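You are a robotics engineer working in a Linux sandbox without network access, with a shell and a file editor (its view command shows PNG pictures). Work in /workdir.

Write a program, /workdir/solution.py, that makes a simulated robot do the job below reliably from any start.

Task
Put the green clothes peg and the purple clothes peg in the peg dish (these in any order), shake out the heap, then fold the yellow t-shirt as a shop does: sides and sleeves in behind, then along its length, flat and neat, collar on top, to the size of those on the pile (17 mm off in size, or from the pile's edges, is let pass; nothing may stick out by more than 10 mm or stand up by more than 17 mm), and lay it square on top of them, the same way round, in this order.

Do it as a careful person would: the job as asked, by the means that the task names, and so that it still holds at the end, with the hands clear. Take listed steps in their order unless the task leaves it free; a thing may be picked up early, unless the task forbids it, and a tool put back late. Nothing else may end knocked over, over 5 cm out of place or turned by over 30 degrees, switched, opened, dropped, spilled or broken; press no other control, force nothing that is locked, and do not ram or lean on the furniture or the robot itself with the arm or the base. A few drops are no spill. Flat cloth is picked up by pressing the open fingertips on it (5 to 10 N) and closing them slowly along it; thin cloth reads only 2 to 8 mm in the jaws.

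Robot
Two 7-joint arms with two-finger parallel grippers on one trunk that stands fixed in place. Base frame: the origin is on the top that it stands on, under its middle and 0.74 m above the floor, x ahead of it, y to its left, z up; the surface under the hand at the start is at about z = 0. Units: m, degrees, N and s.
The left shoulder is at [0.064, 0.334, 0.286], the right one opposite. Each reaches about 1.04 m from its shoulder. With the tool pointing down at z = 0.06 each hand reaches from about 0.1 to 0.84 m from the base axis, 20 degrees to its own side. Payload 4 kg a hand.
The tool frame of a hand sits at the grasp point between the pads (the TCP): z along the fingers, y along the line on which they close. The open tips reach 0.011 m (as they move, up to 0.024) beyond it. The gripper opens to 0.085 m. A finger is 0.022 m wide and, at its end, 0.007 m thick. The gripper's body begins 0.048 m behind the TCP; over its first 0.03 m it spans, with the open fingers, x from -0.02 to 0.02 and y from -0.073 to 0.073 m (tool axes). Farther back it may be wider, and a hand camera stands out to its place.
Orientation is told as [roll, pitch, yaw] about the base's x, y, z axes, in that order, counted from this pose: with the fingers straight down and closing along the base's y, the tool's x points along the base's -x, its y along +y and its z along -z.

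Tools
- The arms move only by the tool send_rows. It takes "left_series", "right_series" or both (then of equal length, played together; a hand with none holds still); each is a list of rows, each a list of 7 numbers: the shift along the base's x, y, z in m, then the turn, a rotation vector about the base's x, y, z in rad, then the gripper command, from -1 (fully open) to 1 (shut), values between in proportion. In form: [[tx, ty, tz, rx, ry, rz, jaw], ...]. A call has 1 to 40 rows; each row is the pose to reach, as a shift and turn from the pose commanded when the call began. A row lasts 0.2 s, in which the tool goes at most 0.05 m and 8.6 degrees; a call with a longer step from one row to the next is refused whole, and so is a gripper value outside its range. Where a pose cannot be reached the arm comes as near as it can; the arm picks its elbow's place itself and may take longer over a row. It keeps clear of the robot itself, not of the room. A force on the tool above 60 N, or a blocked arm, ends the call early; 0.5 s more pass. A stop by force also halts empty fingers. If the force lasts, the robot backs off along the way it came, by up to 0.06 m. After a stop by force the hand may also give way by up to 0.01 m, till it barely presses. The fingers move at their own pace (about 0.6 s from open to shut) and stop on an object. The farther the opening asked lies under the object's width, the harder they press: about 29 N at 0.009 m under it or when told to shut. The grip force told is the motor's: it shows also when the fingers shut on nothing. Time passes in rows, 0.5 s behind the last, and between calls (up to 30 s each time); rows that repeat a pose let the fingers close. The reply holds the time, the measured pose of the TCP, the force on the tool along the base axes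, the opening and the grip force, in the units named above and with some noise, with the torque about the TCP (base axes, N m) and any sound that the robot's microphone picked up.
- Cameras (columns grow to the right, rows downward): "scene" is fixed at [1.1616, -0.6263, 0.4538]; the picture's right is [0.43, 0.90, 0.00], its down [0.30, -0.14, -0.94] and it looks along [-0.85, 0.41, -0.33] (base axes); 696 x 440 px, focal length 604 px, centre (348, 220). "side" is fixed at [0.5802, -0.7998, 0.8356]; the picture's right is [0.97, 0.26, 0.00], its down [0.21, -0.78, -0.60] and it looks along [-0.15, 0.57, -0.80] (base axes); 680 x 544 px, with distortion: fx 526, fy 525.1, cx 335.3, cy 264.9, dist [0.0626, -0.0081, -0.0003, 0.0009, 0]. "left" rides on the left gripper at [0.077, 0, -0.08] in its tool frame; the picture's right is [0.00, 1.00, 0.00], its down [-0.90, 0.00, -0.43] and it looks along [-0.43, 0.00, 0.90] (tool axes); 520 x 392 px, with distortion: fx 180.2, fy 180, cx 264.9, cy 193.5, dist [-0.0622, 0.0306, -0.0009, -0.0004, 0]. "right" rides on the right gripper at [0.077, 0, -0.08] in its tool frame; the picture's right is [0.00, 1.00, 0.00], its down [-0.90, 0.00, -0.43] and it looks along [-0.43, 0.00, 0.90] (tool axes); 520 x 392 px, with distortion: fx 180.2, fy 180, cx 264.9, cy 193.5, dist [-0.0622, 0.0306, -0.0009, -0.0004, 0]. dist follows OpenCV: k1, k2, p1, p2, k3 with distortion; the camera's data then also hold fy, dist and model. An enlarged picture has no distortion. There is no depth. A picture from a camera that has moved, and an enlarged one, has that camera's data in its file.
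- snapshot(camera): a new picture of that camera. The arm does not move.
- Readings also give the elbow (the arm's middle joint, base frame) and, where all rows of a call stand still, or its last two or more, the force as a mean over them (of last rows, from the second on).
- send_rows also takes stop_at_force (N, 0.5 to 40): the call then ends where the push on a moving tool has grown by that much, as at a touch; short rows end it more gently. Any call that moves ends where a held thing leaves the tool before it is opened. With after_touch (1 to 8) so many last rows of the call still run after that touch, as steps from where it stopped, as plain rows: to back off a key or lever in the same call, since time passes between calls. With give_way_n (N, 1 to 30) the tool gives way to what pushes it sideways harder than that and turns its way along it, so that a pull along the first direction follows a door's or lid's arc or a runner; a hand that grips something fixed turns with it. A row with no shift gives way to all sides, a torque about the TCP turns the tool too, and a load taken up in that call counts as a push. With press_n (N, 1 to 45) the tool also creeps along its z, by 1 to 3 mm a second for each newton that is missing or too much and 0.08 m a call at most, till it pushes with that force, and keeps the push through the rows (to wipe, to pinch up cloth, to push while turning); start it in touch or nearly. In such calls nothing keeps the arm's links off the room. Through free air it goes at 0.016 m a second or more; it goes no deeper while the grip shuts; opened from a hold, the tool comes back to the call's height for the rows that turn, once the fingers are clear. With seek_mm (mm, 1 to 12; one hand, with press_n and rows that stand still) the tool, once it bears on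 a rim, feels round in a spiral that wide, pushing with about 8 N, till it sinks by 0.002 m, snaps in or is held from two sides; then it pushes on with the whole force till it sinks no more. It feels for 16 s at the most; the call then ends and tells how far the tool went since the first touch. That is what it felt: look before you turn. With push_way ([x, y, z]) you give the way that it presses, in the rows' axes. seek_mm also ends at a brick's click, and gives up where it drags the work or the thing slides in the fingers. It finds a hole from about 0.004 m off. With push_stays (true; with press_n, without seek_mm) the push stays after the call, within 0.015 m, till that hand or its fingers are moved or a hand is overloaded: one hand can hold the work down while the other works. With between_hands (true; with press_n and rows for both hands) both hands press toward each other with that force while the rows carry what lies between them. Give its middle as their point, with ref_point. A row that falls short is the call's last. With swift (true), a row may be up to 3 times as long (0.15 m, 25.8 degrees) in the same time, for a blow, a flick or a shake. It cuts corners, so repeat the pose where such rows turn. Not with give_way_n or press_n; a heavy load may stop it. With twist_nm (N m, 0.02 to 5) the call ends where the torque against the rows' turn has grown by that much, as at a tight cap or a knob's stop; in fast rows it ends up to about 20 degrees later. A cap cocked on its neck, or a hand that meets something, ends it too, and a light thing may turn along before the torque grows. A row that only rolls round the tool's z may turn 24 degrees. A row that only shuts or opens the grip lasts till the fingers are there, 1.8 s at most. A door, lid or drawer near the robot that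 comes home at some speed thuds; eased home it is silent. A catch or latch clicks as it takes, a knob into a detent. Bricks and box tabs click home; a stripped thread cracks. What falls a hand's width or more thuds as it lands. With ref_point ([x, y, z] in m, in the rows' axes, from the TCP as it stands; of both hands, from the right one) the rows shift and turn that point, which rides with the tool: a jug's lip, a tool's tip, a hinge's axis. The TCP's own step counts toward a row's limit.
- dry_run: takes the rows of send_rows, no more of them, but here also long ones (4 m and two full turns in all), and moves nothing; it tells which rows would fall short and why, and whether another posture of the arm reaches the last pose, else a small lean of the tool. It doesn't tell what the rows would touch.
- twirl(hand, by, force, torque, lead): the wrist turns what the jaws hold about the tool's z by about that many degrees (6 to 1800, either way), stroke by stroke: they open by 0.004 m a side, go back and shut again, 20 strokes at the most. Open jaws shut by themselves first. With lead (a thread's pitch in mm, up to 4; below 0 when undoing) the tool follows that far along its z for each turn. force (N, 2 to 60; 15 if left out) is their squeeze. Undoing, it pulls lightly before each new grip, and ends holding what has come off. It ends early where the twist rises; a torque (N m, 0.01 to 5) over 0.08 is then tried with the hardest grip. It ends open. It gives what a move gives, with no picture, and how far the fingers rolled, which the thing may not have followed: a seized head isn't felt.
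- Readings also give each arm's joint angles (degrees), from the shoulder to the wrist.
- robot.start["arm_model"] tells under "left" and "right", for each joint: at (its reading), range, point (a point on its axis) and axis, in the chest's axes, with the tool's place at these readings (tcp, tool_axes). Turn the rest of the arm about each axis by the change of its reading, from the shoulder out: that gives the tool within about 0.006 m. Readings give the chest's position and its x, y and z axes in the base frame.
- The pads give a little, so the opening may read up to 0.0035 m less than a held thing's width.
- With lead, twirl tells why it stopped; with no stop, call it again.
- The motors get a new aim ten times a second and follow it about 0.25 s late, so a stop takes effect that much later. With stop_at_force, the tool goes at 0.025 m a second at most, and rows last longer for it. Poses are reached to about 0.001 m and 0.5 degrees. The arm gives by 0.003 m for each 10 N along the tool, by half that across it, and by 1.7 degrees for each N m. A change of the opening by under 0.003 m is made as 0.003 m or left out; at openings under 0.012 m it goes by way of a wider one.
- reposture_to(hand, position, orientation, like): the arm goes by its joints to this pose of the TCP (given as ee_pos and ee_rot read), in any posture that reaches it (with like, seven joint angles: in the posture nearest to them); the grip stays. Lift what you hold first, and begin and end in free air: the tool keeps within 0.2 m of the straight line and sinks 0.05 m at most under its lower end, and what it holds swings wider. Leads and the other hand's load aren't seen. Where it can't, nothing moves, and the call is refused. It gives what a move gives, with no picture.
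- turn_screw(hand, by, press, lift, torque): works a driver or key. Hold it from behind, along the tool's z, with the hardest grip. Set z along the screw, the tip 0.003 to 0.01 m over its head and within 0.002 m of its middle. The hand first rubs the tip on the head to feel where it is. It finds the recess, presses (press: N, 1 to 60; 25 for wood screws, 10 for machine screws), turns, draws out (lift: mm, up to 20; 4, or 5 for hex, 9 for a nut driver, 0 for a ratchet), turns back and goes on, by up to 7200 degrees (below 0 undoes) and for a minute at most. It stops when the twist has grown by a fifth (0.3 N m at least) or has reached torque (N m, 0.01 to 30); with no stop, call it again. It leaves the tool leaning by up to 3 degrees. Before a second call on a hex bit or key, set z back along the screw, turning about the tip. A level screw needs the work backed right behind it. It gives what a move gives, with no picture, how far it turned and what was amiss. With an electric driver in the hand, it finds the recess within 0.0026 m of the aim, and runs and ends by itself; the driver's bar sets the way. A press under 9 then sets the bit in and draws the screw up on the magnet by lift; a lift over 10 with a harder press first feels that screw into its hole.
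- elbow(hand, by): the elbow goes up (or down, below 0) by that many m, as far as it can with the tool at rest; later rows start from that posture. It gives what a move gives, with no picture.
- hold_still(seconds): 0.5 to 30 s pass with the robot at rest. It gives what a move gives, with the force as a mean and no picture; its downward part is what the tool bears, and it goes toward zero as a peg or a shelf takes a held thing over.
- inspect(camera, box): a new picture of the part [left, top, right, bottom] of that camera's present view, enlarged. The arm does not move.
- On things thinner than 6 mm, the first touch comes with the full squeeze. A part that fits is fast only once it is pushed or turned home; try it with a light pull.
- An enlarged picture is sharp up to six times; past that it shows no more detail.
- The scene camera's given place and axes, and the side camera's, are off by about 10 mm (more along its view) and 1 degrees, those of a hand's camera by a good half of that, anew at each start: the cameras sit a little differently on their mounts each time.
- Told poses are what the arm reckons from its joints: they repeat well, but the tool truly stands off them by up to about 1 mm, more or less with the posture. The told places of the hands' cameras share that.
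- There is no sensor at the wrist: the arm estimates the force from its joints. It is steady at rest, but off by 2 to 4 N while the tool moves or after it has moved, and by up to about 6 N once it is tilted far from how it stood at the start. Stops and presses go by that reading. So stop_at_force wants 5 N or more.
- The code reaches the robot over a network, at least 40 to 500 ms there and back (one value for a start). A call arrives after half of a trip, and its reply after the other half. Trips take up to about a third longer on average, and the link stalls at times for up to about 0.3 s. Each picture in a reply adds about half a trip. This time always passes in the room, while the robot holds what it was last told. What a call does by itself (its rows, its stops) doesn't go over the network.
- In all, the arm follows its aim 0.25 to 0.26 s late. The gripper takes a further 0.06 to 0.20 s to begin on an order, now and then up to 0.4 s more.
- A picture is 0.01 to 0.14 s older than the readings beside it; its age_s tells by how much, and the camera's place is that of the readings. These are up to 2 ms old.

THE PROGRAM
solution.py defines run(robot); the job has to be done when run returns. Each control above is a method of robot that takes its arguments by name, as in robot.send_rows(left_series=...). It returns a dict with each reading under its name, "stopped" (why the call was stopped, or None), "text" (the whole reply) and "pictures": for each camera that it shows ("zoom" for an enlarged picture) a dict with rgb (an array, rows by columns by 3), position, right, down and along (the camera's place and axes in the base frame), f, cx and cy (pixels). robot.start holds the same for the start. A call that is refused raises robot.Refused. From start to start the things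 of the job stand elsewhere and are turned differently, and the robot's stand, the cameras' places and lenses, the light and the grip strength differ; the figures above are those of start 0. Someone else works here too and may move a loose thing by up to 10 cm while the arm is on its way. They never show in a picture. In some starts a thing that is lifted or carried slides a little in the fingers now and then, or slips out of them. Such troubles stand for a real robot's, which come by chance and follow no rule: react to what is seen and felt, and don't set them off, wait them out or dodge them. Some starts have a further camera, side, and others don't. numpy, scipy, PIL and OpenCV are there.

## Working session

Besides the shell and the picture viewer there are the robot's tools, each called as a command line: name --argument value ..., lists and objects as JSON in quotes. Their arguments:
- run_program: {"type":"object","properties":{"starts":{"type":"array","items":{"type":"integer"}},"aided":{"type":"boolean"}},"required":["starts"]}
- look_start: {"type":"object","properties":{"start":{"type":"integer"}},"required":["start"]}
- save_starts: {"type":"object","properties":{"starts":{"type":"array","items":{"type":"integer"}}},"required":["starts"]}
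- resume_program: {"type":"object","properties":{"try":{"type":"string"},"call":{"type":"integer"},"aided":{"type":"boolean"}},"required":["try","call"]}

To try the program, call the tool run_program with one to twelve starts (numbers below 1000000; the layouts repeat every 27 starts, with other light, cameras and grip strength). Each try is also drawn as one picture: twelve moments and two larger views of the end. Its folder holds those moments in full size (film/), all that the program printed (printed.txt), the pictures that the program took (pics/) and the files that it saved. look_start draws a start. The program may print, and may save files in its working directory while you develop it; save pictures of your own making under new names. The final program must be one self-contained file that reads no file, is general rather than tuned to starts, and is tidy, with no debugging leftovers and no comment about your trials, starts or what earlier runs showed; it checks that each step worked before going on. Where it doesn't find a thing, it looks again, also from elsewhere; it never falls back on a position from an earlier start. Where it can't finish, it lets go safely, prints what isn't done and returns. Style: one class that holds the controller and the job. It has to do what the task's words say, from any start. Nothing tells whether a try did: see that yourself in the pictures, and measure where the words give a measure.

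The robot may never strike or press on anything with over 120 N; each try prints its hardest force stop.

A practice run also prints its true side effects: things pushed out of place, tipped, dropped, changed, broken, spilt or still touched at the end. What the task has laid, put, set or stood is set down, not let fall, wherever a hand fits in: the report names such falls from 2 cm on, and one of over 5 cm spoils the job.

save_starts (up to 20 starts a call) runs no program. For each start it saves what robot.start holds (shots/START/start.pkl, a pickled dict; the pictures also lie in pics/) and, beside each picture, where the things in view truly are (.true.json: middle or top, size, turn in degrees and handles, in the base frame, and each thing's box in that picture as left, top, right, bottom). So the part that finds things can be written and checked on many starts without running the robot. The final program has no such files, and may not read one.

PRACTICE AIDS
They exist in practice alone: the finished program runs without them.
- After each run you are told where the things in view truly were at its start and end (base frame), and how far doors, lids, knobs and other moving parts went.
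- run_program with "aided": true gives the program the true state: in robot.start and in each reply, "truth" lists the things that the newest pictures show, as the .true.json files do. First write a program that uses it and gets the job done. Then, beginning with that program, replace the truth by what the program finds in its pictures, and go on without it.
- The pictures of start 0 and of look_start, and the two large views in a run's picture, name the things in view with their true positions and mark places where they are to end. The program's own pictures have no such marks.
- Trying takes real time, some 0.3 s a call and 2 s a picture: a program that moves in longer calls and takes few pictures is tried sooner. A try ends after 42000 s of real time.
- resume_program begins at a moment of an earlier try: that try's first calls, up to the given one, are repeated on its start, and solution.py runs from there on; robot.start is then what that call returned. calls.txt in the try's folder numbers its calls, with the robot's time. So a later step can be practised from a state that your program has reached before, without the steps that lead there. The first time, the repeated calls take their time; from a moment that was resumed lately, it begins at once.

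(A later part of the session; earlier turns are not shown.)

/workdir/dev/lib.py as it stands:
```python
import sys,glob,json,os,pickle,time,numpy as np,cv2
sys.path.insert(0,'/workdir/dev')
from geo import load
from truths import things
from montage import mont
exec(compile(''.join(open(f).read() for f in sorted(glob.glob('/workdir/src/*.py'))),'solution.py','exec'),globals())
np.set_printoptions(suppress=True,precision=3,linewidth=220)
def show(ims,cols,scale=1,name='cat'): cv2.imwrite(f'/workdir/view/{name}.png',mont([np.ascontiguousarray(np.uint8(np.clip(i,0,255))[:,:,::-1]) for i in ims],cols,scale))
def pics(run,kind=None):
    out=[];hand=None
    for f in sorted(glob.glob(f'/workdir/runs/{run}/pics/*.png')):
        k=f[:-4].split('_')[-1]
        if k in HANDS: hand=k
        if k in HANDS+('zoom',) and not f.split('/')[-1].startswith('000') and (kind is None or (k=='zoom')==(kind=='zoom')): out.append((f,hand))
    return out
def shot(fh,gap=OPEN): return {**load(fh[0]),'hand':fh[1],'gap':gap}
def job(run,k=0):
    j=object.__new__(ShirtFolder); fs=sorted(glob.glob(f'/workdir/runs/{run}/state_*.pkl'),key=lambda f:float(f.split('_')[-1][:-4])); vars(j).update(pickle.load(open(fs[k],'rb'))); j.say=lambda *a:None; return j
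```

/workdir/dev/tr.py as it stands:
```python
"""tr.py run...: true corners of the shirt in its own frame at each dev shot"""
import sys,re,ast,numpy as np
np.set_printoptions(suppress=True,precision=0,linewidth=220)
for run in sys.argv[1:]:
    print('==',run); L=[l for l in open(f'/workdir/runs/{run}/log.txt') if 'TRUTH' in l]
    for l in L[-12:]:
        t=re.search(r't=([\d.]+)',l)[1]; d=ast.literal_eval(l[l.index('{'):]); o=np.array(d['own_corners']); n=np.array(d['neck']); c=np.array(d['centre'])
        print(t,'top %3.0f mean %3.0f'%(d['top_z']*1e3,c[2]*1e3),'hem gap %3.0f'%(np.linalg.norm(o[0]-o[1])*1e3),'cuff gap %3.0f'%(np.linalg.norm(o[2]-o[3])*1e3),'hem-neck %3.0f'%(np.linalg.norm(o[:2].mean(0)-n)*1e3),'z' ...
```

```bash
cd /workdir; cat /tmp/mock016.txt; W=250 dev/lg 016_start223 016_start48 016_start144 016_start27 016_start31 | grep -v -E '\] (edge|span)'; ls runs/016_start190; python3 dev/tr.py 016_start{223,48,144,27,31} | grep -E '==|top  ?(8|9|10)'; cd dev; python3 stereo.py $(for r in 223 48 144 27; do ls ../runs/016_start$r/stereo* | tail -2; done)
```

```text
2 -45 ok 138s T175 S[(2.48, -45), (2.48, -45), (2.68, 135)] | lay 2.0 A-120 | lay 3.6 A135 | e0.2 | fold 0.1 | e6.2 | SLIDE 1.9 63mm 0deg | e-0.0 | fold 0.1 | e0.5 | fold 1.0 | release!6/7 l3 r31 o3 | release!0/7 l3 r31 o3 | e48.1 | SLIDE 9.0 59mm 45deg | e8.6 | SLIDE 8.4 none | Z 10.1 | stack!9/10 l54 r0 o0 | release!1/7 l62 r0 o1
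3 0 ok 86s T160 S[(2.38, -150), (2.39, -150), (2.96, -180)] | lay 1.4 A-60 | draw_out!11/18 l0 r18 o0 | lay 2.8 A-150 | e0.2 | fold 0.1 | e3.6 | SLIDE 0.8 49mm 15deg | e0.0 | fold 0.1 | e0.1 | fold 0.6 | e0.4 | Z 1.9 | go!17/26 l0 r0 o34
5 45 ok 115s T150 S[(0.29, -135), (0.29, -135), (0.32, -120)] | lay 1.9 A-120 | lay 0.7 A-120 | e-0.0 | fold 0.1 | e0.1 | fold 0.2 | e-0.0 | fold 0.5 | e0.4 | Z 1.9
6 0 ok 57s T165 S[(3.19, 165), (3.41, 15), (3.6, 165)] | lay 0.9 A-180 | lay 3.7 A165 | e0.4 | fold 0.1 | e13.5 | SLIDE 1.5 110mm 15deg | e0.5 | fold 0.7 | e0.1 | fold 0.7 | release!4/7 l1 r18 o0 | e0.3 | Z 1.8
8 45 ok 252s T176 S[(1.4, 135), (1.4, 135), (1.44, -135)] | lay 6.9 A-135 | fetch 0.2 | lay 2.8 A-105 | release!8/10 l0 r45 o0 | release!0/9 l0 r45 o0 | go!1/17 l0 r28 o0 | lay 2.2 A-135 | e0.1 | fold 0.0 | e0.1 | fold 0.2 | e0.1 | fold 0.7 | e3.4 | SLIDE 3.2 none | Z 4.9 | stack!25/28 l0 r29 o0 | stack!5/11 l0 r18 o0 | release!4/8 l0 r38 o0
10 0 ok 77s T149 S[(0.46, -135), (0.5, -135), (1.42, -105)] | lay 1.2 A-60 | lay 1.2 A-135 | e-0.0 | fold 0.0 | e0.1 | fold 0.2 | e0.1 | fold 0.7 | e0.3 | Z 1.8
11 0 ok 100s T160 S[(2.22, -150), (2.3, -150), (2.75, 45)] | lay 1.4 A-90 | lay 2.7 A-150 | e0.2 | fold 0.1 | e3.6 | SLIDE 0.6 67mm 15deg | e-0.0 | fold 0.1 | e0.1 | fold 0.7 | e0.1 | Z 1.6
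12 0 ok 73s T157 S[(0.68, -135), (0.68, -135), (1.54, -150)] | lay 1.1 A-135 | draw_out!3/21 l0 r0 o32 | draw_out!1/18 l0 r1 o19 | lay 1.6 A-135 | e-0.1 | fold 0.1 | e0.1 | fold 0.3 | e0.2 | fold 0.7 | e0.3 | Z 1.8
13 0 ok 99s T155 S[(0.36, -120), (0.36, -120), (0.42, -135)] | lay 1.2 A-120 | lay 0.7 A-120 | e-0.1 | fold 0.0 | e-0.0 | fold 0.1 | e0.0 | fold 0.5 | e0.6 | Z 2.1 | go!20/26 l33 r0 o0 | stack!1/4 l50 r0 o0
14 45 ok 79s T152 S[(0.86, -60), (0.86, -60), (1.59, -135)] | lay 1.9 A-60 | draw_out!13/19 l0 r19 o0 | lay 1.6 A-60 | e0.1 | fold 0.3 | e0.5 | fold 0.7 | e0.1 | fold 0.6 | e0.2 | Z 1.7
15 -45 ok 94s T153 S[(0.4, -135), (0.4, -135), (0.98, 135)] | lay 1.1 A-135 | lay 0.8 A-135 | e-0.1 | fold 0.0 | e0.0 | fold 0.1 | e0.0 | fold 0.6 | e0.6 | Z 2.1 | go!32/39 l31 r0 o0 | stack!1/4 l19 r0 o0
16 -45 ok 88s T157 S[(-0.23, -120), (-0.23, -120), (-0.13, -135)] | lay 0.4 A-120 | release!5/9 l28 r0 o0 | lay 0.2 A-120 | e-0.0 | fold 0.1 | e0.1 | fold 0.2 | e-0.0 | fold 0.5 | go!5/50 l0 r0 o18 | e-0.1 | Z 1.4 | stack!1/4 l19 r0 o0
17 0 ok 72s T148 S[(0.38, -135), (0.38, -135), (1.21, -120)] | lay 1.3 A-60 | lay 1.1 A-135 | e-0.1 | fold 0.0 | e0.0 | fold 0.1 | e0.1 | fold 0.6 | e0.4 | Z 1.9
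18 0 ok 80s T150 S[(0.68, -135), (0.68, -135), (1.73, -150)] | lay 1.2 A-135 | draw_out!3/21 l0 r0 o28 | release!5/9 l0 r0 o29 | lay 1.9 A-135 | pinch!2/4 l18 r1 o0 | pinch!0/6 l18 r1 o0 | e-0.1 | fold 0.1 | e0.1 | fold 0.3 | e0.2 | fold 0.7 | e0.3 | Z 1.8
19 -45 ok 200s T171 S[(2.08, 45), (2.08, 45), (2.42, 150)] | lay 1.3 A45 | lay 2.7 A45 | e0.4 | fold 0.7 | e0.3 | fold 0.5 | e0.1 | fold 0.7 | e7.2 | SLIDE 2.3 82mm -90deg | e1.5 | SLIDE 1.3 none | Z 3.0
20 -45 ok 207s T157 S[(1.3, 135), (1.3, 135), (1.5, 150)] | lay 0.9 A135 | lay 2.1 A135 | e0.0 | fold 0.1 | e0.0 | fold 0.1 | e0.1 | fold 0.6 | e105.5 | SLIDE 4.6 67mm 60deg | e4.1 | SLIDE 3.9 none | Z 5.6 | stack!9/10 l28 r0 o0 | release!1/7 l37 r0 o1
22 0 ok 110s T148 S[(0.12, -135), (0.12, -135), (0.41, -120)] | lay 0.9 A-105 | draw_out!6/18 l0 r19 o0 | release!4/7 l0 r34 o0 | lay 0.7 A-135 | e-0.1 | fold 0.0 | e-0.0 | fold 0.1 | e0.0 | fold 0.6 | e0.3 | Z 1.8
23 0 ok 114s T176 S[(3.59, -180), (3.8, 165), (3.92, 45)] | lay 1.7 A-165 | lay 5.5 A165 | e1.2 | SLIDE 2.3 83mm 15deg | e0.1 | fold 0.1 | e5.3 | SLIDE 2.0 66mm 15deg | e1.2 | fold 0.6 | e0.1 | fold 0.7 | e0.3 | Z 1.8
24 45 ok 150s T168 S[(0.28, -135), (0.28, -135), (0.35, -120)] | lay 2.7 A-120 | fetch 0.2 | lay 0.9 A-120 | lay 0.7 A-135 | e-0.1 | fold 0.0 | e-0.0 | fold 0.1 | e-0.1 | fold 0.5 | e0.6 | Z 2.1
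25 0 ok 129s T166 S[(2.94, -180), (2.95, -150), (2.96, 45)] | lay 1.5 A-165 | lay 4.7 A165 | e0.5 | fold 0.1 | e15.3 | SLIDE 1.4 128mm 15deg | e0.2 | fold 0.4 | e0.2 | fold 0.7 | e0.3 | Z 1.8
26 0 ok 107s T195 S[(5.65, 30), (5.87, 15), (5.95, 30)] | lay 1.2 A0 | lay 7.6 A15 | e0.8 | fold 0.0 | e14.5 | SLIDE 3.3 83mm -30deg | e0.3 | fold 0.5 | e3.7 | SLIDE 2.1 15mm -15deg | e0.6 | fold 0.6 | e1.9 | SLIDE 0.6 58mm -30deg | e0.2 | Z 1.7 | pinch!1/3 l23 r0 o1 | pinch!0/6 l23 r0 o1
== 016_start223
[565s t=155.5] shirt [ 0.2389 0.3085 296.0966] body [0.0825 0.2704 0.2816] sleeves 0.2815696285048852 hem False up False [(2.58, 0.26, 0.208, 106, 116, 0.074), (2.61, 0.286, 0.231, 116, 102, 0.044)]
[570s t=155.5] lay 0.979751139087125 [([ 0.3988, 0.2824, -157.9498]), ([ 0.2213, 0.2069, 22.0502])] [0.2032 0.1875 0. ]
[1430s t=205.2] shirt [ 0.4874 0.2053 184.6281] body [0.0034 0.1209 0.1307] sleeves 0.13071287791100136 hem True up True [(0.39, 0.31, 0.306, 108, 95, 0.062), (2.85, 0.326, 0.286, 95, 104, 0.016)]
[1435s t=205.2] lay 5.714749569671026 [([ 0.4497, 0.3443, 185.7959]), ([ 0.4711, 0.0672, 184.5681])] [ 0.1198 0.0835 30. ]
[1909s t=251.9] shirt [ 0.0996 0.0756 29.9582] body [0.0027 0.0073 0.0116] sleeves 0.011805312992745036 hem True up False [(0.55, 0.314, 0.309, 106, 103, 0.143), (2.58, 0.302, 0.27, 93, 106, 0.014)]
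[1910s t=251.9] effort 0.12952548450955975 [0.1267]
[1910s t=251.9] side 1.0 0.087
[1911s t=251.9] fold 0.09055560364377857 [([ 0.1858, -0.036 , 119.9582]), ([ 0.4884, 0.0578, 119.9582])]
[2205s t=278.7] follow [ 0.0984 0.0743 28.8055] [0.0022 0.0056 0.0136] [[-162, -161, -162, -165, -216, -173], [88, 89, 92, 91, 89, 91]]
[2205s t=278.7] effort 6.800807408783511 [5.5153]
[2216s t=278.7] slide 2.1326350354874304 [ 0.0984 0.0743 28.8055] [ 0.1496 0.0313 28.8055]
[2379s t=310.0] follow [ 0.1503 0.0301 28.6871] [0.0023 0.007 0.011 ] [[-161, -163, -164, -166, -244, -208], [87, 91, 91, 90, 89, 90]]
[2380s t=310.0] effort 0.284569924839573 [0.2676]
[2380s t=310.0] side -1.0 -0.08453046733295269
[2380s t=310.0] fold 0.12976100447345953 [([ 0.0996, 0.1636, -61.3129]), ([ 0.3001, 0.3633, -61.3129])]
[2540s t=332.8] follow [ 0.1488 0.0332 28.3174] [0.0031 0.078 0.1012] [[-158, -162, -164, -166, -234, -207], [86, 89, 92, 91, 88, 89]]
[2541s t=332.8] effort 0.9390773809822944 [0.324]
[2541s t=332.8] side -1.0 -0.08510508641208198
[2541s t=332.8] fold 0.12713558780923714 [([ 0.0967, 0.1622, -61.6826]), ([ 0.3048, 0.3577, -61.6826])]
[2826s t=359.3] follow [ 0.1488 0.0257 28.4574] [0.0024 0.0048 0.0111] [[-86, -89, -90, -91, -90, -88], [84, 89, 91, 90, 92, 88]]
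[2827s t=359.3] effort 0.7577371890892021 [0.]
[2827s t=359.3] strip -0.0012108678172194633 0.4408362617599568 0.23283626175995684
[2827s t=359.3] fold 1.3461791770671292 [([ 0.1292, 0.0981, 28.4574]), ([ 0.1999, -0.0296, 28.4574])]
[3159s t=387.4] follow [ 0.1675 0.0155 31.1796] [0.0015 0.0065 0.0115] [[-96, -94, -92, -92, -91, -91], [94, 94, 93, 92, 91, 90]]
[3159s t=387.4] folded [-0.0969 0.2309] [0.0949 0.4501]
[3176s t=393.5] effort 0.8096207129279174 [0.0052]
[3177s t=393.5] packet [ 0.1675 0.0155 31.1796] [0.1918 0.2192] 2.3169837527845747
[4254s t=434.4] placed [-0.0036 -0.0003 0.001 -0.0103] True [[-86, -91, -90, -92, -90, -90], [94, 92, 93, 95, 96, 97]] [-0.0925 -0.1161] [0.0971 0.1042]
[4491s t=462.0] placed [-0.0019 0.0009 0.0019 -0.0098] True [[-86, -91, -93, -92, -95, -92], [93, 91, 94, 95, 97, 97]] [-0.0957 -0.1171] [0.0979 0.1047]
== 016_start48
[551s t=157.8] shirt [ 0.3864 0.2143 139.2083] body [0.0369 0.1158 0.2519] sleeves 0.25186058781804804 hem False up False [(2.83, 0.26, 0.209, 105, 119, 0.052), (2.91, 0.282, 0.23, 113, 100, 0.033)]
[555s t=157.8] lay 1.2593769959394823 [([ 0.3812, 0.2841, -141.926 ]), ([ 0.2317, 0.1618, 38.074 ])] [0.1407 0.2125 0. ]
[1540s t=204.9] shirt [ 0.4155 0.2211 186.6563] body [0.0035 0.1249 0.1322] sleeves 0.13215330259063396 hem True up True [(0.44, 0.312, 0.307, 109, 95, 0.089), (2.34, 0.31, 0.275, 95, 90, 0.013)]
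[1550s t=204.9] lay 6.408581935969856 [([ 0.3734, 0.3586, 186.628 ]), ([ 0.4034, 0.0801, 184.9795])] [ 0.199 0.1836 15. ]
[2435s t=264.9] shirt [ 0.1601 0.1819 13.6298] body [0.0022 0.0064 0.015 ] sleeves 0.0149801808017693 hem True up False [(0.68, 0.296, 0.292, 115, 90, 0.128), (3.16, 0.332, 0.319, 97, 121, 0.001)]
[2436s t=264.9] effort 0.8862570242577551 [0.9477]
[2436s t=264.9] side 1.0 0.087
[2436s t=264.9] fold 0.03863689066533386 [([ 0.2087, 0.0502, 103.6298]), ([ 0.5169, 0.0427, 103.6298])]
[2730s t=295.5] follow [ 0.1601 0.1807 13.468 ] [0.0012 0.0057 0.0142] [[-147, -155, -158, -160, -155, -141], [91, 85, 86, 89, 87, 89]]
[2730s t=295.5] effort 14.293650879138639 [12.6065]
[2739s t=295.5] slide 2.254533195721739 [ 0.1601 0.1807 13.468 ] [ 0.1087 0.0449 13.468 ]
[2970s t=324.1] follow [ 0.1104 0.0452 13.1191] [0.0017 0.0057 0.0132] [[-149, -157, -159, -162, -230, -232], [89, 87, 89, 90, 87, 89]]
[2970s t=324.1] effort 0.12825941557932596 [0.]
[2970s t=324.1] side -1.0 -0.08551407172190414
[2971s t=324.1] fold 0.16202594376180676 [([ 0.097 , 0.1728, -76.8809]), ([ 0.3729, 0.3347, -76.8809])]
[3225s t=351.2] follow [ 0.1082 0.0415 13.2583] [0.003 0.0074 0.0153] [[-84, -87, -87, -85, -84, -83], [85, 82, 85, 87, 85, 86]]
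[3225s t=351.2] effort 2.131259296860389 [0.0237]
[3232s t=351.2] slide 1.834214533396995 [ 0.1082 0.0415 13.2583] [ 0.1389 0.0503 13.2583]
[3397s t=377.0] follow [ 0.1376 0.0504 13.0331] [0.0032 0.0072 0.0152] [[-84, -87, -87, -85, -84, -83], [88, 84, 86, 87, 84, 86]]
[3398s t=377.0] effort 1.3690076371835578 [0.]
[3405s t=377.0] slide 1.5039299534687585 [ 0.1376 0.0504 13.0331] [ 0.1676 0.2758 -16.9669]
[3720s t=407.6] follow [ 0.1696 0.273 -16.2813] [0.0026 0.0082 0.0135] [[-86, -88, -88, -85, -85, -83], [87, 83, 89, 87, 87, 87]]
[3720s t=407.6] effort 0.2762369813279312 [0.0839]
[3720s t=407.6] strip -0.001760132777522066 0.4357280661844861 0.22772806618448613
[3721s t=407.6] fold 0.7397234051705025 [([ 0.2075, 0.338 , -16.2813]), ([ 0.1713, 0.1965, -16.2813])]
[4117s t=433.3] follow [ 0.1768 0.274 -16.7848] [0.0012 0.0034 0.0067] [[-92, -94, -94, -94, -92, -91], [92, 95, 96, 95, 93, 91]]
[4117s t=433.3] folded [-0.0945 0.2309] [0.0966 0.4441]
[4145s t=440.6] effort 0.630954340940552 [0.4537]
[4146s t=440.6] packet [ 0.1768 0.274 -16.7848] [0.1911 0.2132] 1.6897879345950737
[4789s t=476.2] placed [-0.0073 -0.0056 -0.0047 -0.0074] True [[-89, -86, -86, -86, -87, -87], [88, 88, 89, 88, 90, 92]] [-0.0895 -0.1106] [0.092 0.1071]
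[5087s t=500.0] placed [-0.0054 -0.006 -0.0016 -0.0066] True [[-90, -89, -88, -91, -88, -87], [87, 88, 89, 89, 87, 89]] [-0.0911 -0.1137] [0.0897 0.1079]
[2305s t=250.6] release 5 l [0.126, 0.312, 0.084, -35.948, 39.846, 105.491, 0.024] F[0.1, 1.7, 2.5] g0.024 J[57, 47, -4, 140, 19, 35, -7] r [0.2, 0.037, 0.084, -5.742, 23.303, 283.842, 0.024] F[-1.4, -0.6, -1.7] g0.0244 J[31, 39, -28, 133, 35, -3, 16] SHORT [[0.1306, 0.2971, 0.0298], [0.203, 0.0278, 0.0385]] ['left_joint angles: [57.4, 47.7, -4.2, 140.5, 19.7, 35.3, -7.5]', "left hand out of reach, approached as far 
[2318s t=251.4] move 5 l [0.126, 0.312, 0.084, -35.948, 39.846, 105.491, 0.024] F[0.5, 2.0, 2.4] g0.024 J[57, 47, -4, 140, 19, 35, -7] r [0.2, 0.037, 0.084, -5.742, 23.303, 283.842, 0.024] F[-1.3, -0.2, -0.8] g0.0244 J[27, 39, -32, 132, 35, -1, 16] SHORT [[0.1306, 0.297, 0.0297], [0.2033, 0.0276, 0.0429]] ['left_joint angles: [57.6, 47.7, -4.2, 140.5, 19.8, 35.2, -7.6]', "left hand out of reach, approached as far as 
[2331s t=252.3] go 19 l [0.352, 0.289, 0.44, 3.784, -7.048, 118.232, 0.085] F[0.5, 2.0, 2.4] g0.024 J[57, 47, -4, 140, 19, 35, -7] r [0.4, -0.3, 0.34, 0.0, 0.0, 180.0, 0.085] F[-1.8, 1.4, -0.7] g0.0244 J[21, 37, -41, 131, 34, 5, 16] SHORT [[0.1306, 0.297, 0.0297], [0.204, 0.0283, 0.0728]] ['left_joint angles: [57.6, 47.7, -4.2, 140.5, 19.8, 35.2, -7.6]', "left hand out of reach, approached as far as the arm can: row 
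[2353s t=253.6] go 3 l [0.129, 0.304, 0.14, -11.813, 40.415, 105.408, 0.085] F[4.7, -0.5, -2.6] g0.0848 J[57, 47, -4, 140, 19, 34, -7] r [0.202, 0.033, 0.14, -8.474, 22.96, 283.646, 0.085] F[-2.1, -0.5, -1.1] g0.0852 J[16, 35, -48, 130, 32, 11, 16] SHORT [[0.1326, 0.2943, 0.0267], [0.2037, 0.0281, 0.0937]] ['left_joint angles: [57.8, 47.9, -4.0, 140.2, 19.9, 34.8, -7.8]', "left hand out of reach, approached as far as
== 016_start144
[575s t=154.6] shirt [ 0.4757 0.38 239.0906] body [0.1288 0.2363 0.2408] sleeves 0.2596994767845535 hem False up False [(2.88, 0.252, 0.206, 109, 116, 0.053), (3.17, 0.274, 0.227, 121, 102, 0.031)]
[581s t=154.6] lay 0.9854841254724639 [([ 0.5753, 0.2705, -168.5978]), ([ 0.3886, 0.2285, 11.4022])] [ 0.6968 0.1875 -180. ]
[1448s t=204.1] shirt [0.4177 0.1711 4.0937] body [0.002 0.0049 0.0118] sleeves 0.011777507333816616 hem True up True [(0.51, 0.314, 0.309, 105, 102, 0.126), (3.16, 0.298, 0.261, 58, 105, 0.012)]
[1450s t=204.1] lay 3.7285272421928988 [([0.4526, 0.0328, 3.3499]), ([0.4368, 0.3138, 1.1051])] [ 0.651 0.1837 165. ]
[1966s t=245.1] shirt [ 0.6783 0.1727 164.7179] body [0.0013 0.0068 0.0247] sleeves 0.02469352295583458 hem True up False [(0.59, 0.316, 0.31, 100, 99, 0.057), (3.44, 0.342, 0.317, 132, 92, 0.008)]
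[1967s t=245.1] effort 0.6304372597626567 [0.5887]
[1967s t=245.1] side -1.0 -0.087
[1967s t=245.1] fold 0.2118803785565353 [([ 0.6265, 0.0468, 74.7179]), ([ 0.3315, 0.0456, 74.7179])]
[2239s t=274.4] follow [ 0.6804 0.1743 165.1183] [0.002 0.0081 0.0298] [[-86, -90, -92, -86, -86, -91], [86, 153, 158, 161, 152, 138]]
[2239s t=274.4] effort 18.18989876799446 [11.8108]
[2246s t=274.4] slide 1.9758717111679927 [ 0.6804 0.1743 165.1183] [ 0.6298 0.2022 195.1183]
[2440s t=301.0] follow [ 0.6312 0.2009 194.5234] [0.0023 0.006 0.0111] [[-87, -93, -91, -85, -87, -94], [160, 154, 157, 161, 233, 222]]
[2440s t=301.0] effort 0.6278959702193001 [0.]
[2440s t=301.0] side 1.0 0.08566296012667832
[2441s t=301.0] fold 0.5881275467056507 [([ 0.5678, 0.3295, 284.5234]), ([ 0.273 , 0.3353, 284.5234])]
[2730s t=328.4] follow [ 0.6308 0.2021 194.8462] [0.0019 0.0052 0.0143] [[-89, -92, -91, -85, -89, -91], [87, 90, 90, 89, 88, 87]]
[2730s t=328.4] effort 0.15632818563227446 [0.]
[2730s t=328.4] strip 0.0010851275575817327 0.4411290620870493 0.23312906208704928
[2731s t=328.4] fold 0.7908459097646456 [([ 0.6298, 0.1263, 194.8462]), ([ 0.592 , 0.2673, 194.8462])]
[3138s t=361.1] follow [ 0.615 0.2145 197.8581] [0.0018 0.0034 0.0066] [[-92, -94, -94, -93, -94, -94], [95, 94, 94, 94, 93, 92]]
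[3138s t=361.1] folded [-0.0952 0.2309] [0.0957 0.4458]
[3159s t=368.2] effort 0.25294807652720763 [0.]
[3160s t=368.2] packet [ 0.615 0.2145 197.8581] [0.1909 0.2149] 1.7268553314476434
[4060s t=411.1] placed [-0.0048 -0.0051 -0.0012 -0.0034] True [[-89, -89, -90, -90, -87, -85], [85, 88, 89, 90, 89, 87]] [-0.0919 -0.1148] [0.0907 0.1111]
[4338s t=436.0] placed [-0.0048 -0.0034 0.002 -0.0034] True [[-88, -89, -90, -90, -89, -86], [86, 90, 91, 92, 92, 88]] [-0.0909 -0.1174] [0.093 0.1111]
== 016_start27
[634s t=180.3] shirt [ 0.7553 -0.1831 89.1092] body [0.0261 0.0834 0.1198] sleeves 0.2307967875178461 hem False up False [(2.51, 0.258, 0.209, 103, 115, 0.063), (2.84, 0.28, 0.23, 116, 100, 0.037)]
[643s t=180.3] lay 0.6210053465206052 [([ 0.8059, -0.1348, 167.4605]), ([ 0.616 , -0.097 , -12.5395])] [ 0.5038 0.0913 -135. ]
[1538s t=240.9] shirt [ 0.283 -0.1208 47.5069] body [0.0036 0.1175 0.1265] sleeves 0.12651053421678016 hem True up True [(0.63, 0.316, 0.307, 109, 97, 0.149), (3.2, 0.35, 0.316, 97, 92, 0.012)]
[1554s t=240.9] lay 0.4323119337069641 [([ 0.4057, -0.2001, 46.9 ]), ([ 0.2008, -0.01 , 43.9954])] [ 0.4915 0.1677 -120. ]
[2076s t=295.0] shirt [ 0.5016 0.1801 239.8466] body [0.0018 0.004 0.0103] sleeves 0.01457589764313785 hem True up False [(0.44, 0.316, 0.312, 98, 100, 0.161), (2.58, 0.326, 0.307, 96, 133, 0.022)]
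[2077s t=295.0] effort -0.057516696612936874 [0.]
[2077s t=295.0] side -1.0 -0.087
[2077s t=295.0] fold 0.042839306717659946 [([ 0.612 , 0.0963, 149.8466]), ([ 0.5218, -0.2122, 149.8466])]
[2343s t=327.3] follow [ 0.5044 0.1786 239.99 ] [0.0015 0.0032 0.0082] [[-89, -91, -89, -88, -88, -88], [158, 157, 160, 162, 221, 233]]
[2343s t=327.3] effort -0.007364019385179166 [0.]
[2343s t=327.3] side 1.0 0.08625986117816337
[2343s t=327.3] fold 0.12369232735954452 [([ 0.3747, 0.2306, 329.99 ]), ([ 0.1535, -0.0015, 329.99 ])]
[2685s t=362.3] follow [ 0.5079 0.1785 239.8964] [0.0017 0.0051 0.0119] [[-86, -89, -90, -87, -90, -92], [86, 87, 89, 91, 90, 92]]
[2685s t=362.3] effort 0.028581567299584776 [0.]
[2685s t=362.3] strip 0.00022419179590744704 0.4411296161419927 0.2331296161419927
[2685s t=362.3] fold 0.5751100028395204 [([ 0.5628, 0.1276, 239.8964]), ([ 0.4333, 0.1953, 239.8964])]
[3129s t=411.9] follow [ 0.4877 0.1708 241.528 ] [0.0029 0.0061 0.0118] [[-96, -95, -95, -94, -94, -93], [95, 96, 95, 94, 94, 93]]
[3129s t=411.9] folded [-0.0966 0.2288] [0.0961 0.4473]
[3152s t=420.7] effort 0.25351025528296683 [0.]
[3153s t=420.7] packet [ 0.4877 0.1708 241.528 ] [0.1927 0.2184] 1.7514280765366412
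[4128s t=462.5] placed [-0.0112 0.0049 -0.0005 -0.0109] True [[-86, -83, -85, -84, -79, -80], [92, 92, 97, 100, 102, 103]] [-0.0924 -0.1152] [0.1038 0.1036]
[4413s t=493.1] placed [-0.0098 0.0032 0.0031 -0.0122] True [[-84, -84, -87, -86, -79, -81], [89, 91, 95, 97, 99, 99]] [-0.0891 -0.1201] [0.0998 0.1023]
[1079s t=222.1] draw_out 8 l [0.094, 0.021, 0.42, 0.0, 0.0, 223.719, 0.0] F[2.0, -2.0, -0.7] g0.002 J[73, 0, -9, 80, 0, 98, -127] r [0.433, -0.319, 0.42, 0.0, 0.0, 223.719, 0.0] F[-1.6, 2.0, 0.2] g0.0017 J[6, 8, 5, 72, 0, 99, 43] SHORT stopped in row 8 (left hand): the force on the tool changed by as much as was asked; the commanded pose now lies on the row's line, as far along as the tool got [[0.095, 0.0195, 0.4442
== 016_start31
[603s t=168.2] shirt [ 0.3031 0.6463 160.4681] body [0.0342 0.0891 0.1184] sleeves 0.2242375287679708 hem False up False [(2.65, 0.26, 0.209, 110, 119, 0.062), (2.82, 0.268, 0.208, 102, 138, 0.06)]
[631s t=168.2] lay 4.002585180201783 [([ 0.2741, 0.7111, -120.9667]), ([ 0.1772, 0.5423, 59.0333])] [ 0.1087 0.2663 -45. ]
[631s t=168.2] fetch 0.49556648344348986 [ 0.1772 0.5423 59.0333] [ 0.0483 -0.1941]
[957s t=221.9] shirt [ 0.2901 0.4309 157.8345] body [0.031 0.2288 0.2683] sleeves 0.27884799586627956 hem False up False [(2.61, 0.292, 0.248, 110, 129, 0.042), (3.17, 0.372, 0.33, 91, 110, 0.036)]
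[965s t=221.9] lay 2.137185254361534 [([ 0.1608, 0.6303, -78.5113]), ([ 0.2158, 0.361 , 101.4887])] [ 0.1087 0.2663 -45. ]
[2031s t=285.0] shirt [ 0.3589 0.0115 135.8882] body [0.003 0.1278 0.1437] sleeves 0.14367514692277913 hem False up True [(1.56, 0.31, 0.305, 107, 95, 0.025), (3.72, 0.344, 0.295, 92, 107, 0.006)]
[2071s t=285.0] lay 5.03919164387094 [([ 0.2978, 0.3278, -136.9499]), ([ 0.0194, 0.0625, 43.0501])] [ 0.1995 0.1918 -75. ]
[2071s t=285.0] fetch 0.21683631173175852 [ 0.3007 0.3306 -136.9499] [-0.0052 -0.1999]
[3151s t=346.6] shirt [ 0.0721 0.1459 346.7346] body [0.0345 0.1012 0.1091] sleeves 0.10914855946122329 hem True up True [(0.54, 0.312, 0.306, 108, 96, 0.058), (3.37, 0.344, 0.303, 104, 108, 0.016)]
[3151s t=346.6] lay 2.857572061924274 [([ 0.4602, 0.1495, 138.6549]), ([ 0.2685, -0.0527, 137.0099])] [ 0.196 0.2427 -60. ]
[3712s t=386.4] shirt [ 0.1823 0.2648 298.7455] body [0.0015 0.005 0.0088] sleeves 0.051046895369714525 hem True up False [(0.61, 0.322, 0.316, 102, 96, 0.067), (3.39, 0.292, 0.26, 96, 120, 0.002)]
[3713s t=386.4] effort 0.208625835375206 [0.]
[3713s t=386.4] side -1.0 -0.087
[3714s t=386.4] fold 0.349578246869603 [([ 0.3139, 0.3138, 208.7455]), ([ 0.4771, 0.077 , 208.7455])]
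[4180s t=435.5] follow [ 0.1829 0.2686 301.7893] [0.0038 0.01 0.0179] [[-87, -92, -94, -93, -90, -88], [159, 164, 170, 171, 231, 205]]
[4180s t=435.5] effort 1.6259648704234622 [0.0003]
[4186s t=435.5] slide 0.9153047728388807 [ 0.1829 0.2686 301.7893] [ 0.2003 0.2832 316.7893]
[4444s t=473.4] follow [ 0.2023 0.2846 315.9313] [0.0029 0.0124 0.0209] [[-85, -90, -92, -91, -89, -88], [166, 168, 173, 177, 249, 221]]
[4444s t=473.4] effort 0.33577557564380733 [0.0024]
[4444s t=473.4] side 1.0 0.0844438415930941
[4444s t=473.4] fold 0.6244110398021471 [([ 0.1075, 0.1715, 405.9313]), ([ 0.2641, -0.106 , 405.9313])]
[4694s t=509.2] follow [ 0.2076 0.2915 314.9406] [0.0016 0.0093 0.0145] [[-81, -87, -90, -89, -88, -87], [88, 89, 87, 90, 89, 87]]
[4694s t=509.2] effort 0.007485960754365463 [0.]
[4694s t=509.2] strip -0.003666079789347951 0.435940456745155 0.22794045674515503
[4694s t=509.2] fold 0.5826413151376136 [([ 0.2761, 0.3262, 314.9406]), ([ 0.1637, 0.2322, 314.9406])]
[5030s t=538.2] follow [ 0.1933 0.2675 318.3981] [0.0017 0.006 0.0148] [[-99, -98, -95, -92, -92, -91], [92, 94, 95, 98, 96, 93]]
[5030s t=538.2] folded [-0.0991 0.2307] [0.098 0.4388]
[5054s t=545.6] effort 0.19323613562701422 [0.2421]
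[5054s t=545.6] packet [ 0.1933 0.2675 318.3981] [0.1972 0.2081] 1.4568421304495658
[5823s t=581.6] placed [-0.0059 0.0027 0.0107 0.0004] True [[-87, -88, -90, -90, -85, -84], [94, 95, 97, 101, 99, 96]] [-0.0905 -0.127 ] [0.1012 0.1149]
[6261s t=607.8] placed [-0.0061 0.0023 0.0127 -0.0001] True [[-86, -88, -90, -91, -86, -84], [92, 93, 97, 99, 98, 96]] [-0.0913 -0.1283] [0.0997 0.1144]
[1748s t=274.0] draw_out 9 l [0.274, 0.432, 0.005, -8.493, -8.478, 134.951, 0.0] F[-0.6, 0.4, 1.9] g0.0026 J[-16, 17, -11, 127, 1, 37, 49] r [-0.057, 0.101, 0.005, -38.202, -21.18, 134.951, 0.0] F[1.2, -0.8, -1.3] g0.0035 J[63, 34, -17, 107, -14, 56, -114] SHORT [[0.3521, 0.3549, 0.1219], [0.0343, 0.0253, 0.1229]] ['left_joint angles: [-16.4, 17.7, -11.0, 127.4, 1.8, 37.4, 49.1]', 'right_joint angles: [63.6, 34.2, -1
[1768s t=274.9] move 6 l [0.274, 0.432, 0.005, -8.493, -8.478, 134.951, 0.0] F[-0.7, 0.4, 0.8] g0.0026 J[-18, 19, -10, 129, 1, 34, 51] r [-0.057, 0.101, 0.005, -38.202, -21.18, 134.951, 0.0] F[1.1, -0.9, -1.5] g0.0035 J[63, 34, -17, 107, -14, 56, -114] SHORT [[0.3445, 0.3627, 0.1095], [0.0347, 0.025, 0.1234]] ['left_joint angles: [-18.1, 19.1, -10.8, 129.0, 1.9, 34.9, 51.1]', 'right_joint angles: [63.5, 34.0, -17.7, 
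[1790s t=275.8] move 6 l [0.274, 0.432, 0.005, -8.493, -8.478, 134.951, 0.0] F[-0.3, -0.4, 1.8] g0.0026 J[-18, 19, -10, 129, 2, 33, 52] r [-0.057, 0.101, 0.005, -38.202, -21.18, 134.951, 0.0] F[1.2, -0.7, -1.4] g0.0035 J[63, 34, -17, 107, -14, 56, -114] SHORT [[0.3406, 0.3675, 0.1042], [0.0347, 0.0251, 0.1233]] ['left_joint angles: [-18.9, 19.7, -10.7, 129.9, 2.2, 33.5, 52.2]', 'right_joint angles: [63.5, 34.0, -17.7
[1822s t=277.2] release 12 l [0.313, 0.34, 0.004, 0.0, 0.0, 134.691, 0.024] F[-0.1, 1.3, 2.2] g0.0243 J[-18, 18, -10, 131, 2, 32, 51] r [-0.002, -0.006, 0.008, -16.942, 16.999, 134.903, 0.024] F[2.8, 1.8, -2.0] g0.0243 J[63, 33, -17, 108, -15, 56, -115] SHORT [[0.3324, 0.3598, 0.1043], [0.0317, 0.0217, 0.1266]] ['left_joint angles: [-18.0, 18.8, -10.9, 131.5, 2.1, 32.7, 51.1]', 'right_joint angles: [63.6, 33.2, -17.9
[1838s t=278.1] move 11 l [0.313, 0.34, 0.004, 0.0, 0.0, 134.691, 0.024] F[0.1, 1.0, 2.0] g0.0243 J[-17, 18, -10, 131, 2, 32, 50] r [-0.002, -0.006, 0.008, -16.942, 16.999, 134.903, 0.024] F[3.1, 2.0, -1.8] g0.0243 J[63, 33, -17, 108, -15, 56, -115] SHORT [[0.332, 0.3579, 0.1042], [0.0316, 0.0217, 0.1266]] ['left_joint angles: [-17.6, 18.8, -10.9, 131.6, 2.1, 32.6, 50.7]', 'right_joint angles: [63.6, 33.2, -17.9, 108
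[1854s t=278.9] release 7 l [0.331, 0.357, 0.084, -2.418, -2.674, 134.694, 0.024] F[0.2, 0.5, 1.7] g0.0243 J[-17, 18, -10, 131, 2, 32, 50] r [0.022, 0.017, 0.084, -62.9, -32.185, 134.909, 0.024] F[2.6, 1.1, -1.7] g0.0243 J[63, 33, -17, 108, -15, 56, -115] SHORT stopped in row 1 (right hand): the arm was blocked (hand on the robot's body); the commanded pose is now the measured one [[0.332, 0.358, 0.1041], [0.0321, 0.
[4129s t=422.8] go 34 l [0.19, 0.091, 0.404, 3.81, -7.034, 118.441, 0.085] F[-1.3, -2.8, 5.0] g0.024 J[-9, 23, -64, 110, 22, 48, -8] r [0.4, -0.3, 0.34, 0.0, 0.0, 180.0, 0.085] F[4.9, 1.6, -2.7] g0.0243 J[10, 28, -65, 110, 26, 44, 38] SHORT stopped in row 9 (left hand): the arm was blocked (hand on the other arm); the commanded pose is now the measured one [[0.3516, 0.0477, 0.2237], [0.2427, 0.0532, 0.209]] ['left_jo
log.txt
pics
printed.txt
solution.py
state_127.pkl
state_161.pkl
state_224.pkl
state_266.pkl
state_312.pkl
state_381.pkl
state_432.pkl
state_486.pkl
state_63.pkl
v_0160.6_a.jpg
v_0160.6_scene.jpg
v_0160.6_side.jpg
v_0201.9_scene.jpg
v_0201.9_side.jpg
v_0224.4_a.jpg
v_0224.4_scene.jpg
v_0224.4_side.jpg
v_0265.5_a.jpg
v_0265.5_scene.jpg
v_0265.5_side.jpg
v_0312.3_a.jpg
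v_0312.3_scene.jpg
v_0312.3_side.jpg
v_0356.2_scene.jpg
v_0356.2_side.jpg
v_0380.6_a.jpg
v_0380.6_scene.jpg
v_0380.6_side.jpg
v_0431.6_a.jpg
v_0431.6_scene.jpg
v_0431.6_side.jpg
v_0486.2_a.jpg
v_0486.2_scene.jpg
v_0486.2_side.jpg
== 016_start223
434.4 top  90 mean  68 hem gap  91 cuff gap  99 hem-neck  40 z [58. 60. 68. 72.] 56 open 0.26
462.0 top  84 mean  66 hem gap  97 cuff gap  98 hem-neck  44 z [55. 60. 67. 70.] 55 open 0.27
== 016_start48
476.2 top  96 mean  69 hem gap  95 cuff gap 118 hem-neck  19 z [55. 55. 75. 86.] 55 open 0.25
500.0 top  89 mean  67 hem gap  96 cuff gap 119 hem-neck  22 z [55. 55. 71. 82.] 55 open 0.26
== 016_start144
411.1 top  91 mean  68 hem gap  83 cuff gap  99 hem-neck  36 z [62. 59. 81. 68.] 55 open 0.26
436.0 top  85 mean  66 hem gap  83 cuff gap  98 hem-neck  36 z [60. 59. 71. 66.] 55 open 0.27
== 016_start27
462.5 top  94 mean  70 hem gap  98 cuff gap  80 hem-neck  20 z [55. 62. 82. 65.] 55 open 0.25
493.1 top  88 mean  67 hem gap  96 cuff gap  81 hem-neck  18 z [55. 56. 78. 59.] 55 open 0.26
== 016_start31
581.6 top  94 mean  69 hem gap 112 cuff gap  84 hem-neck  68 z [56. 65. 74. 73.] 55 open 0.28
607.8 top  89 mean  66 hem gap 108 cuff gap  83 hem-neck  66 z [56. 61. 66. 70.] 55 open 0.29
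```

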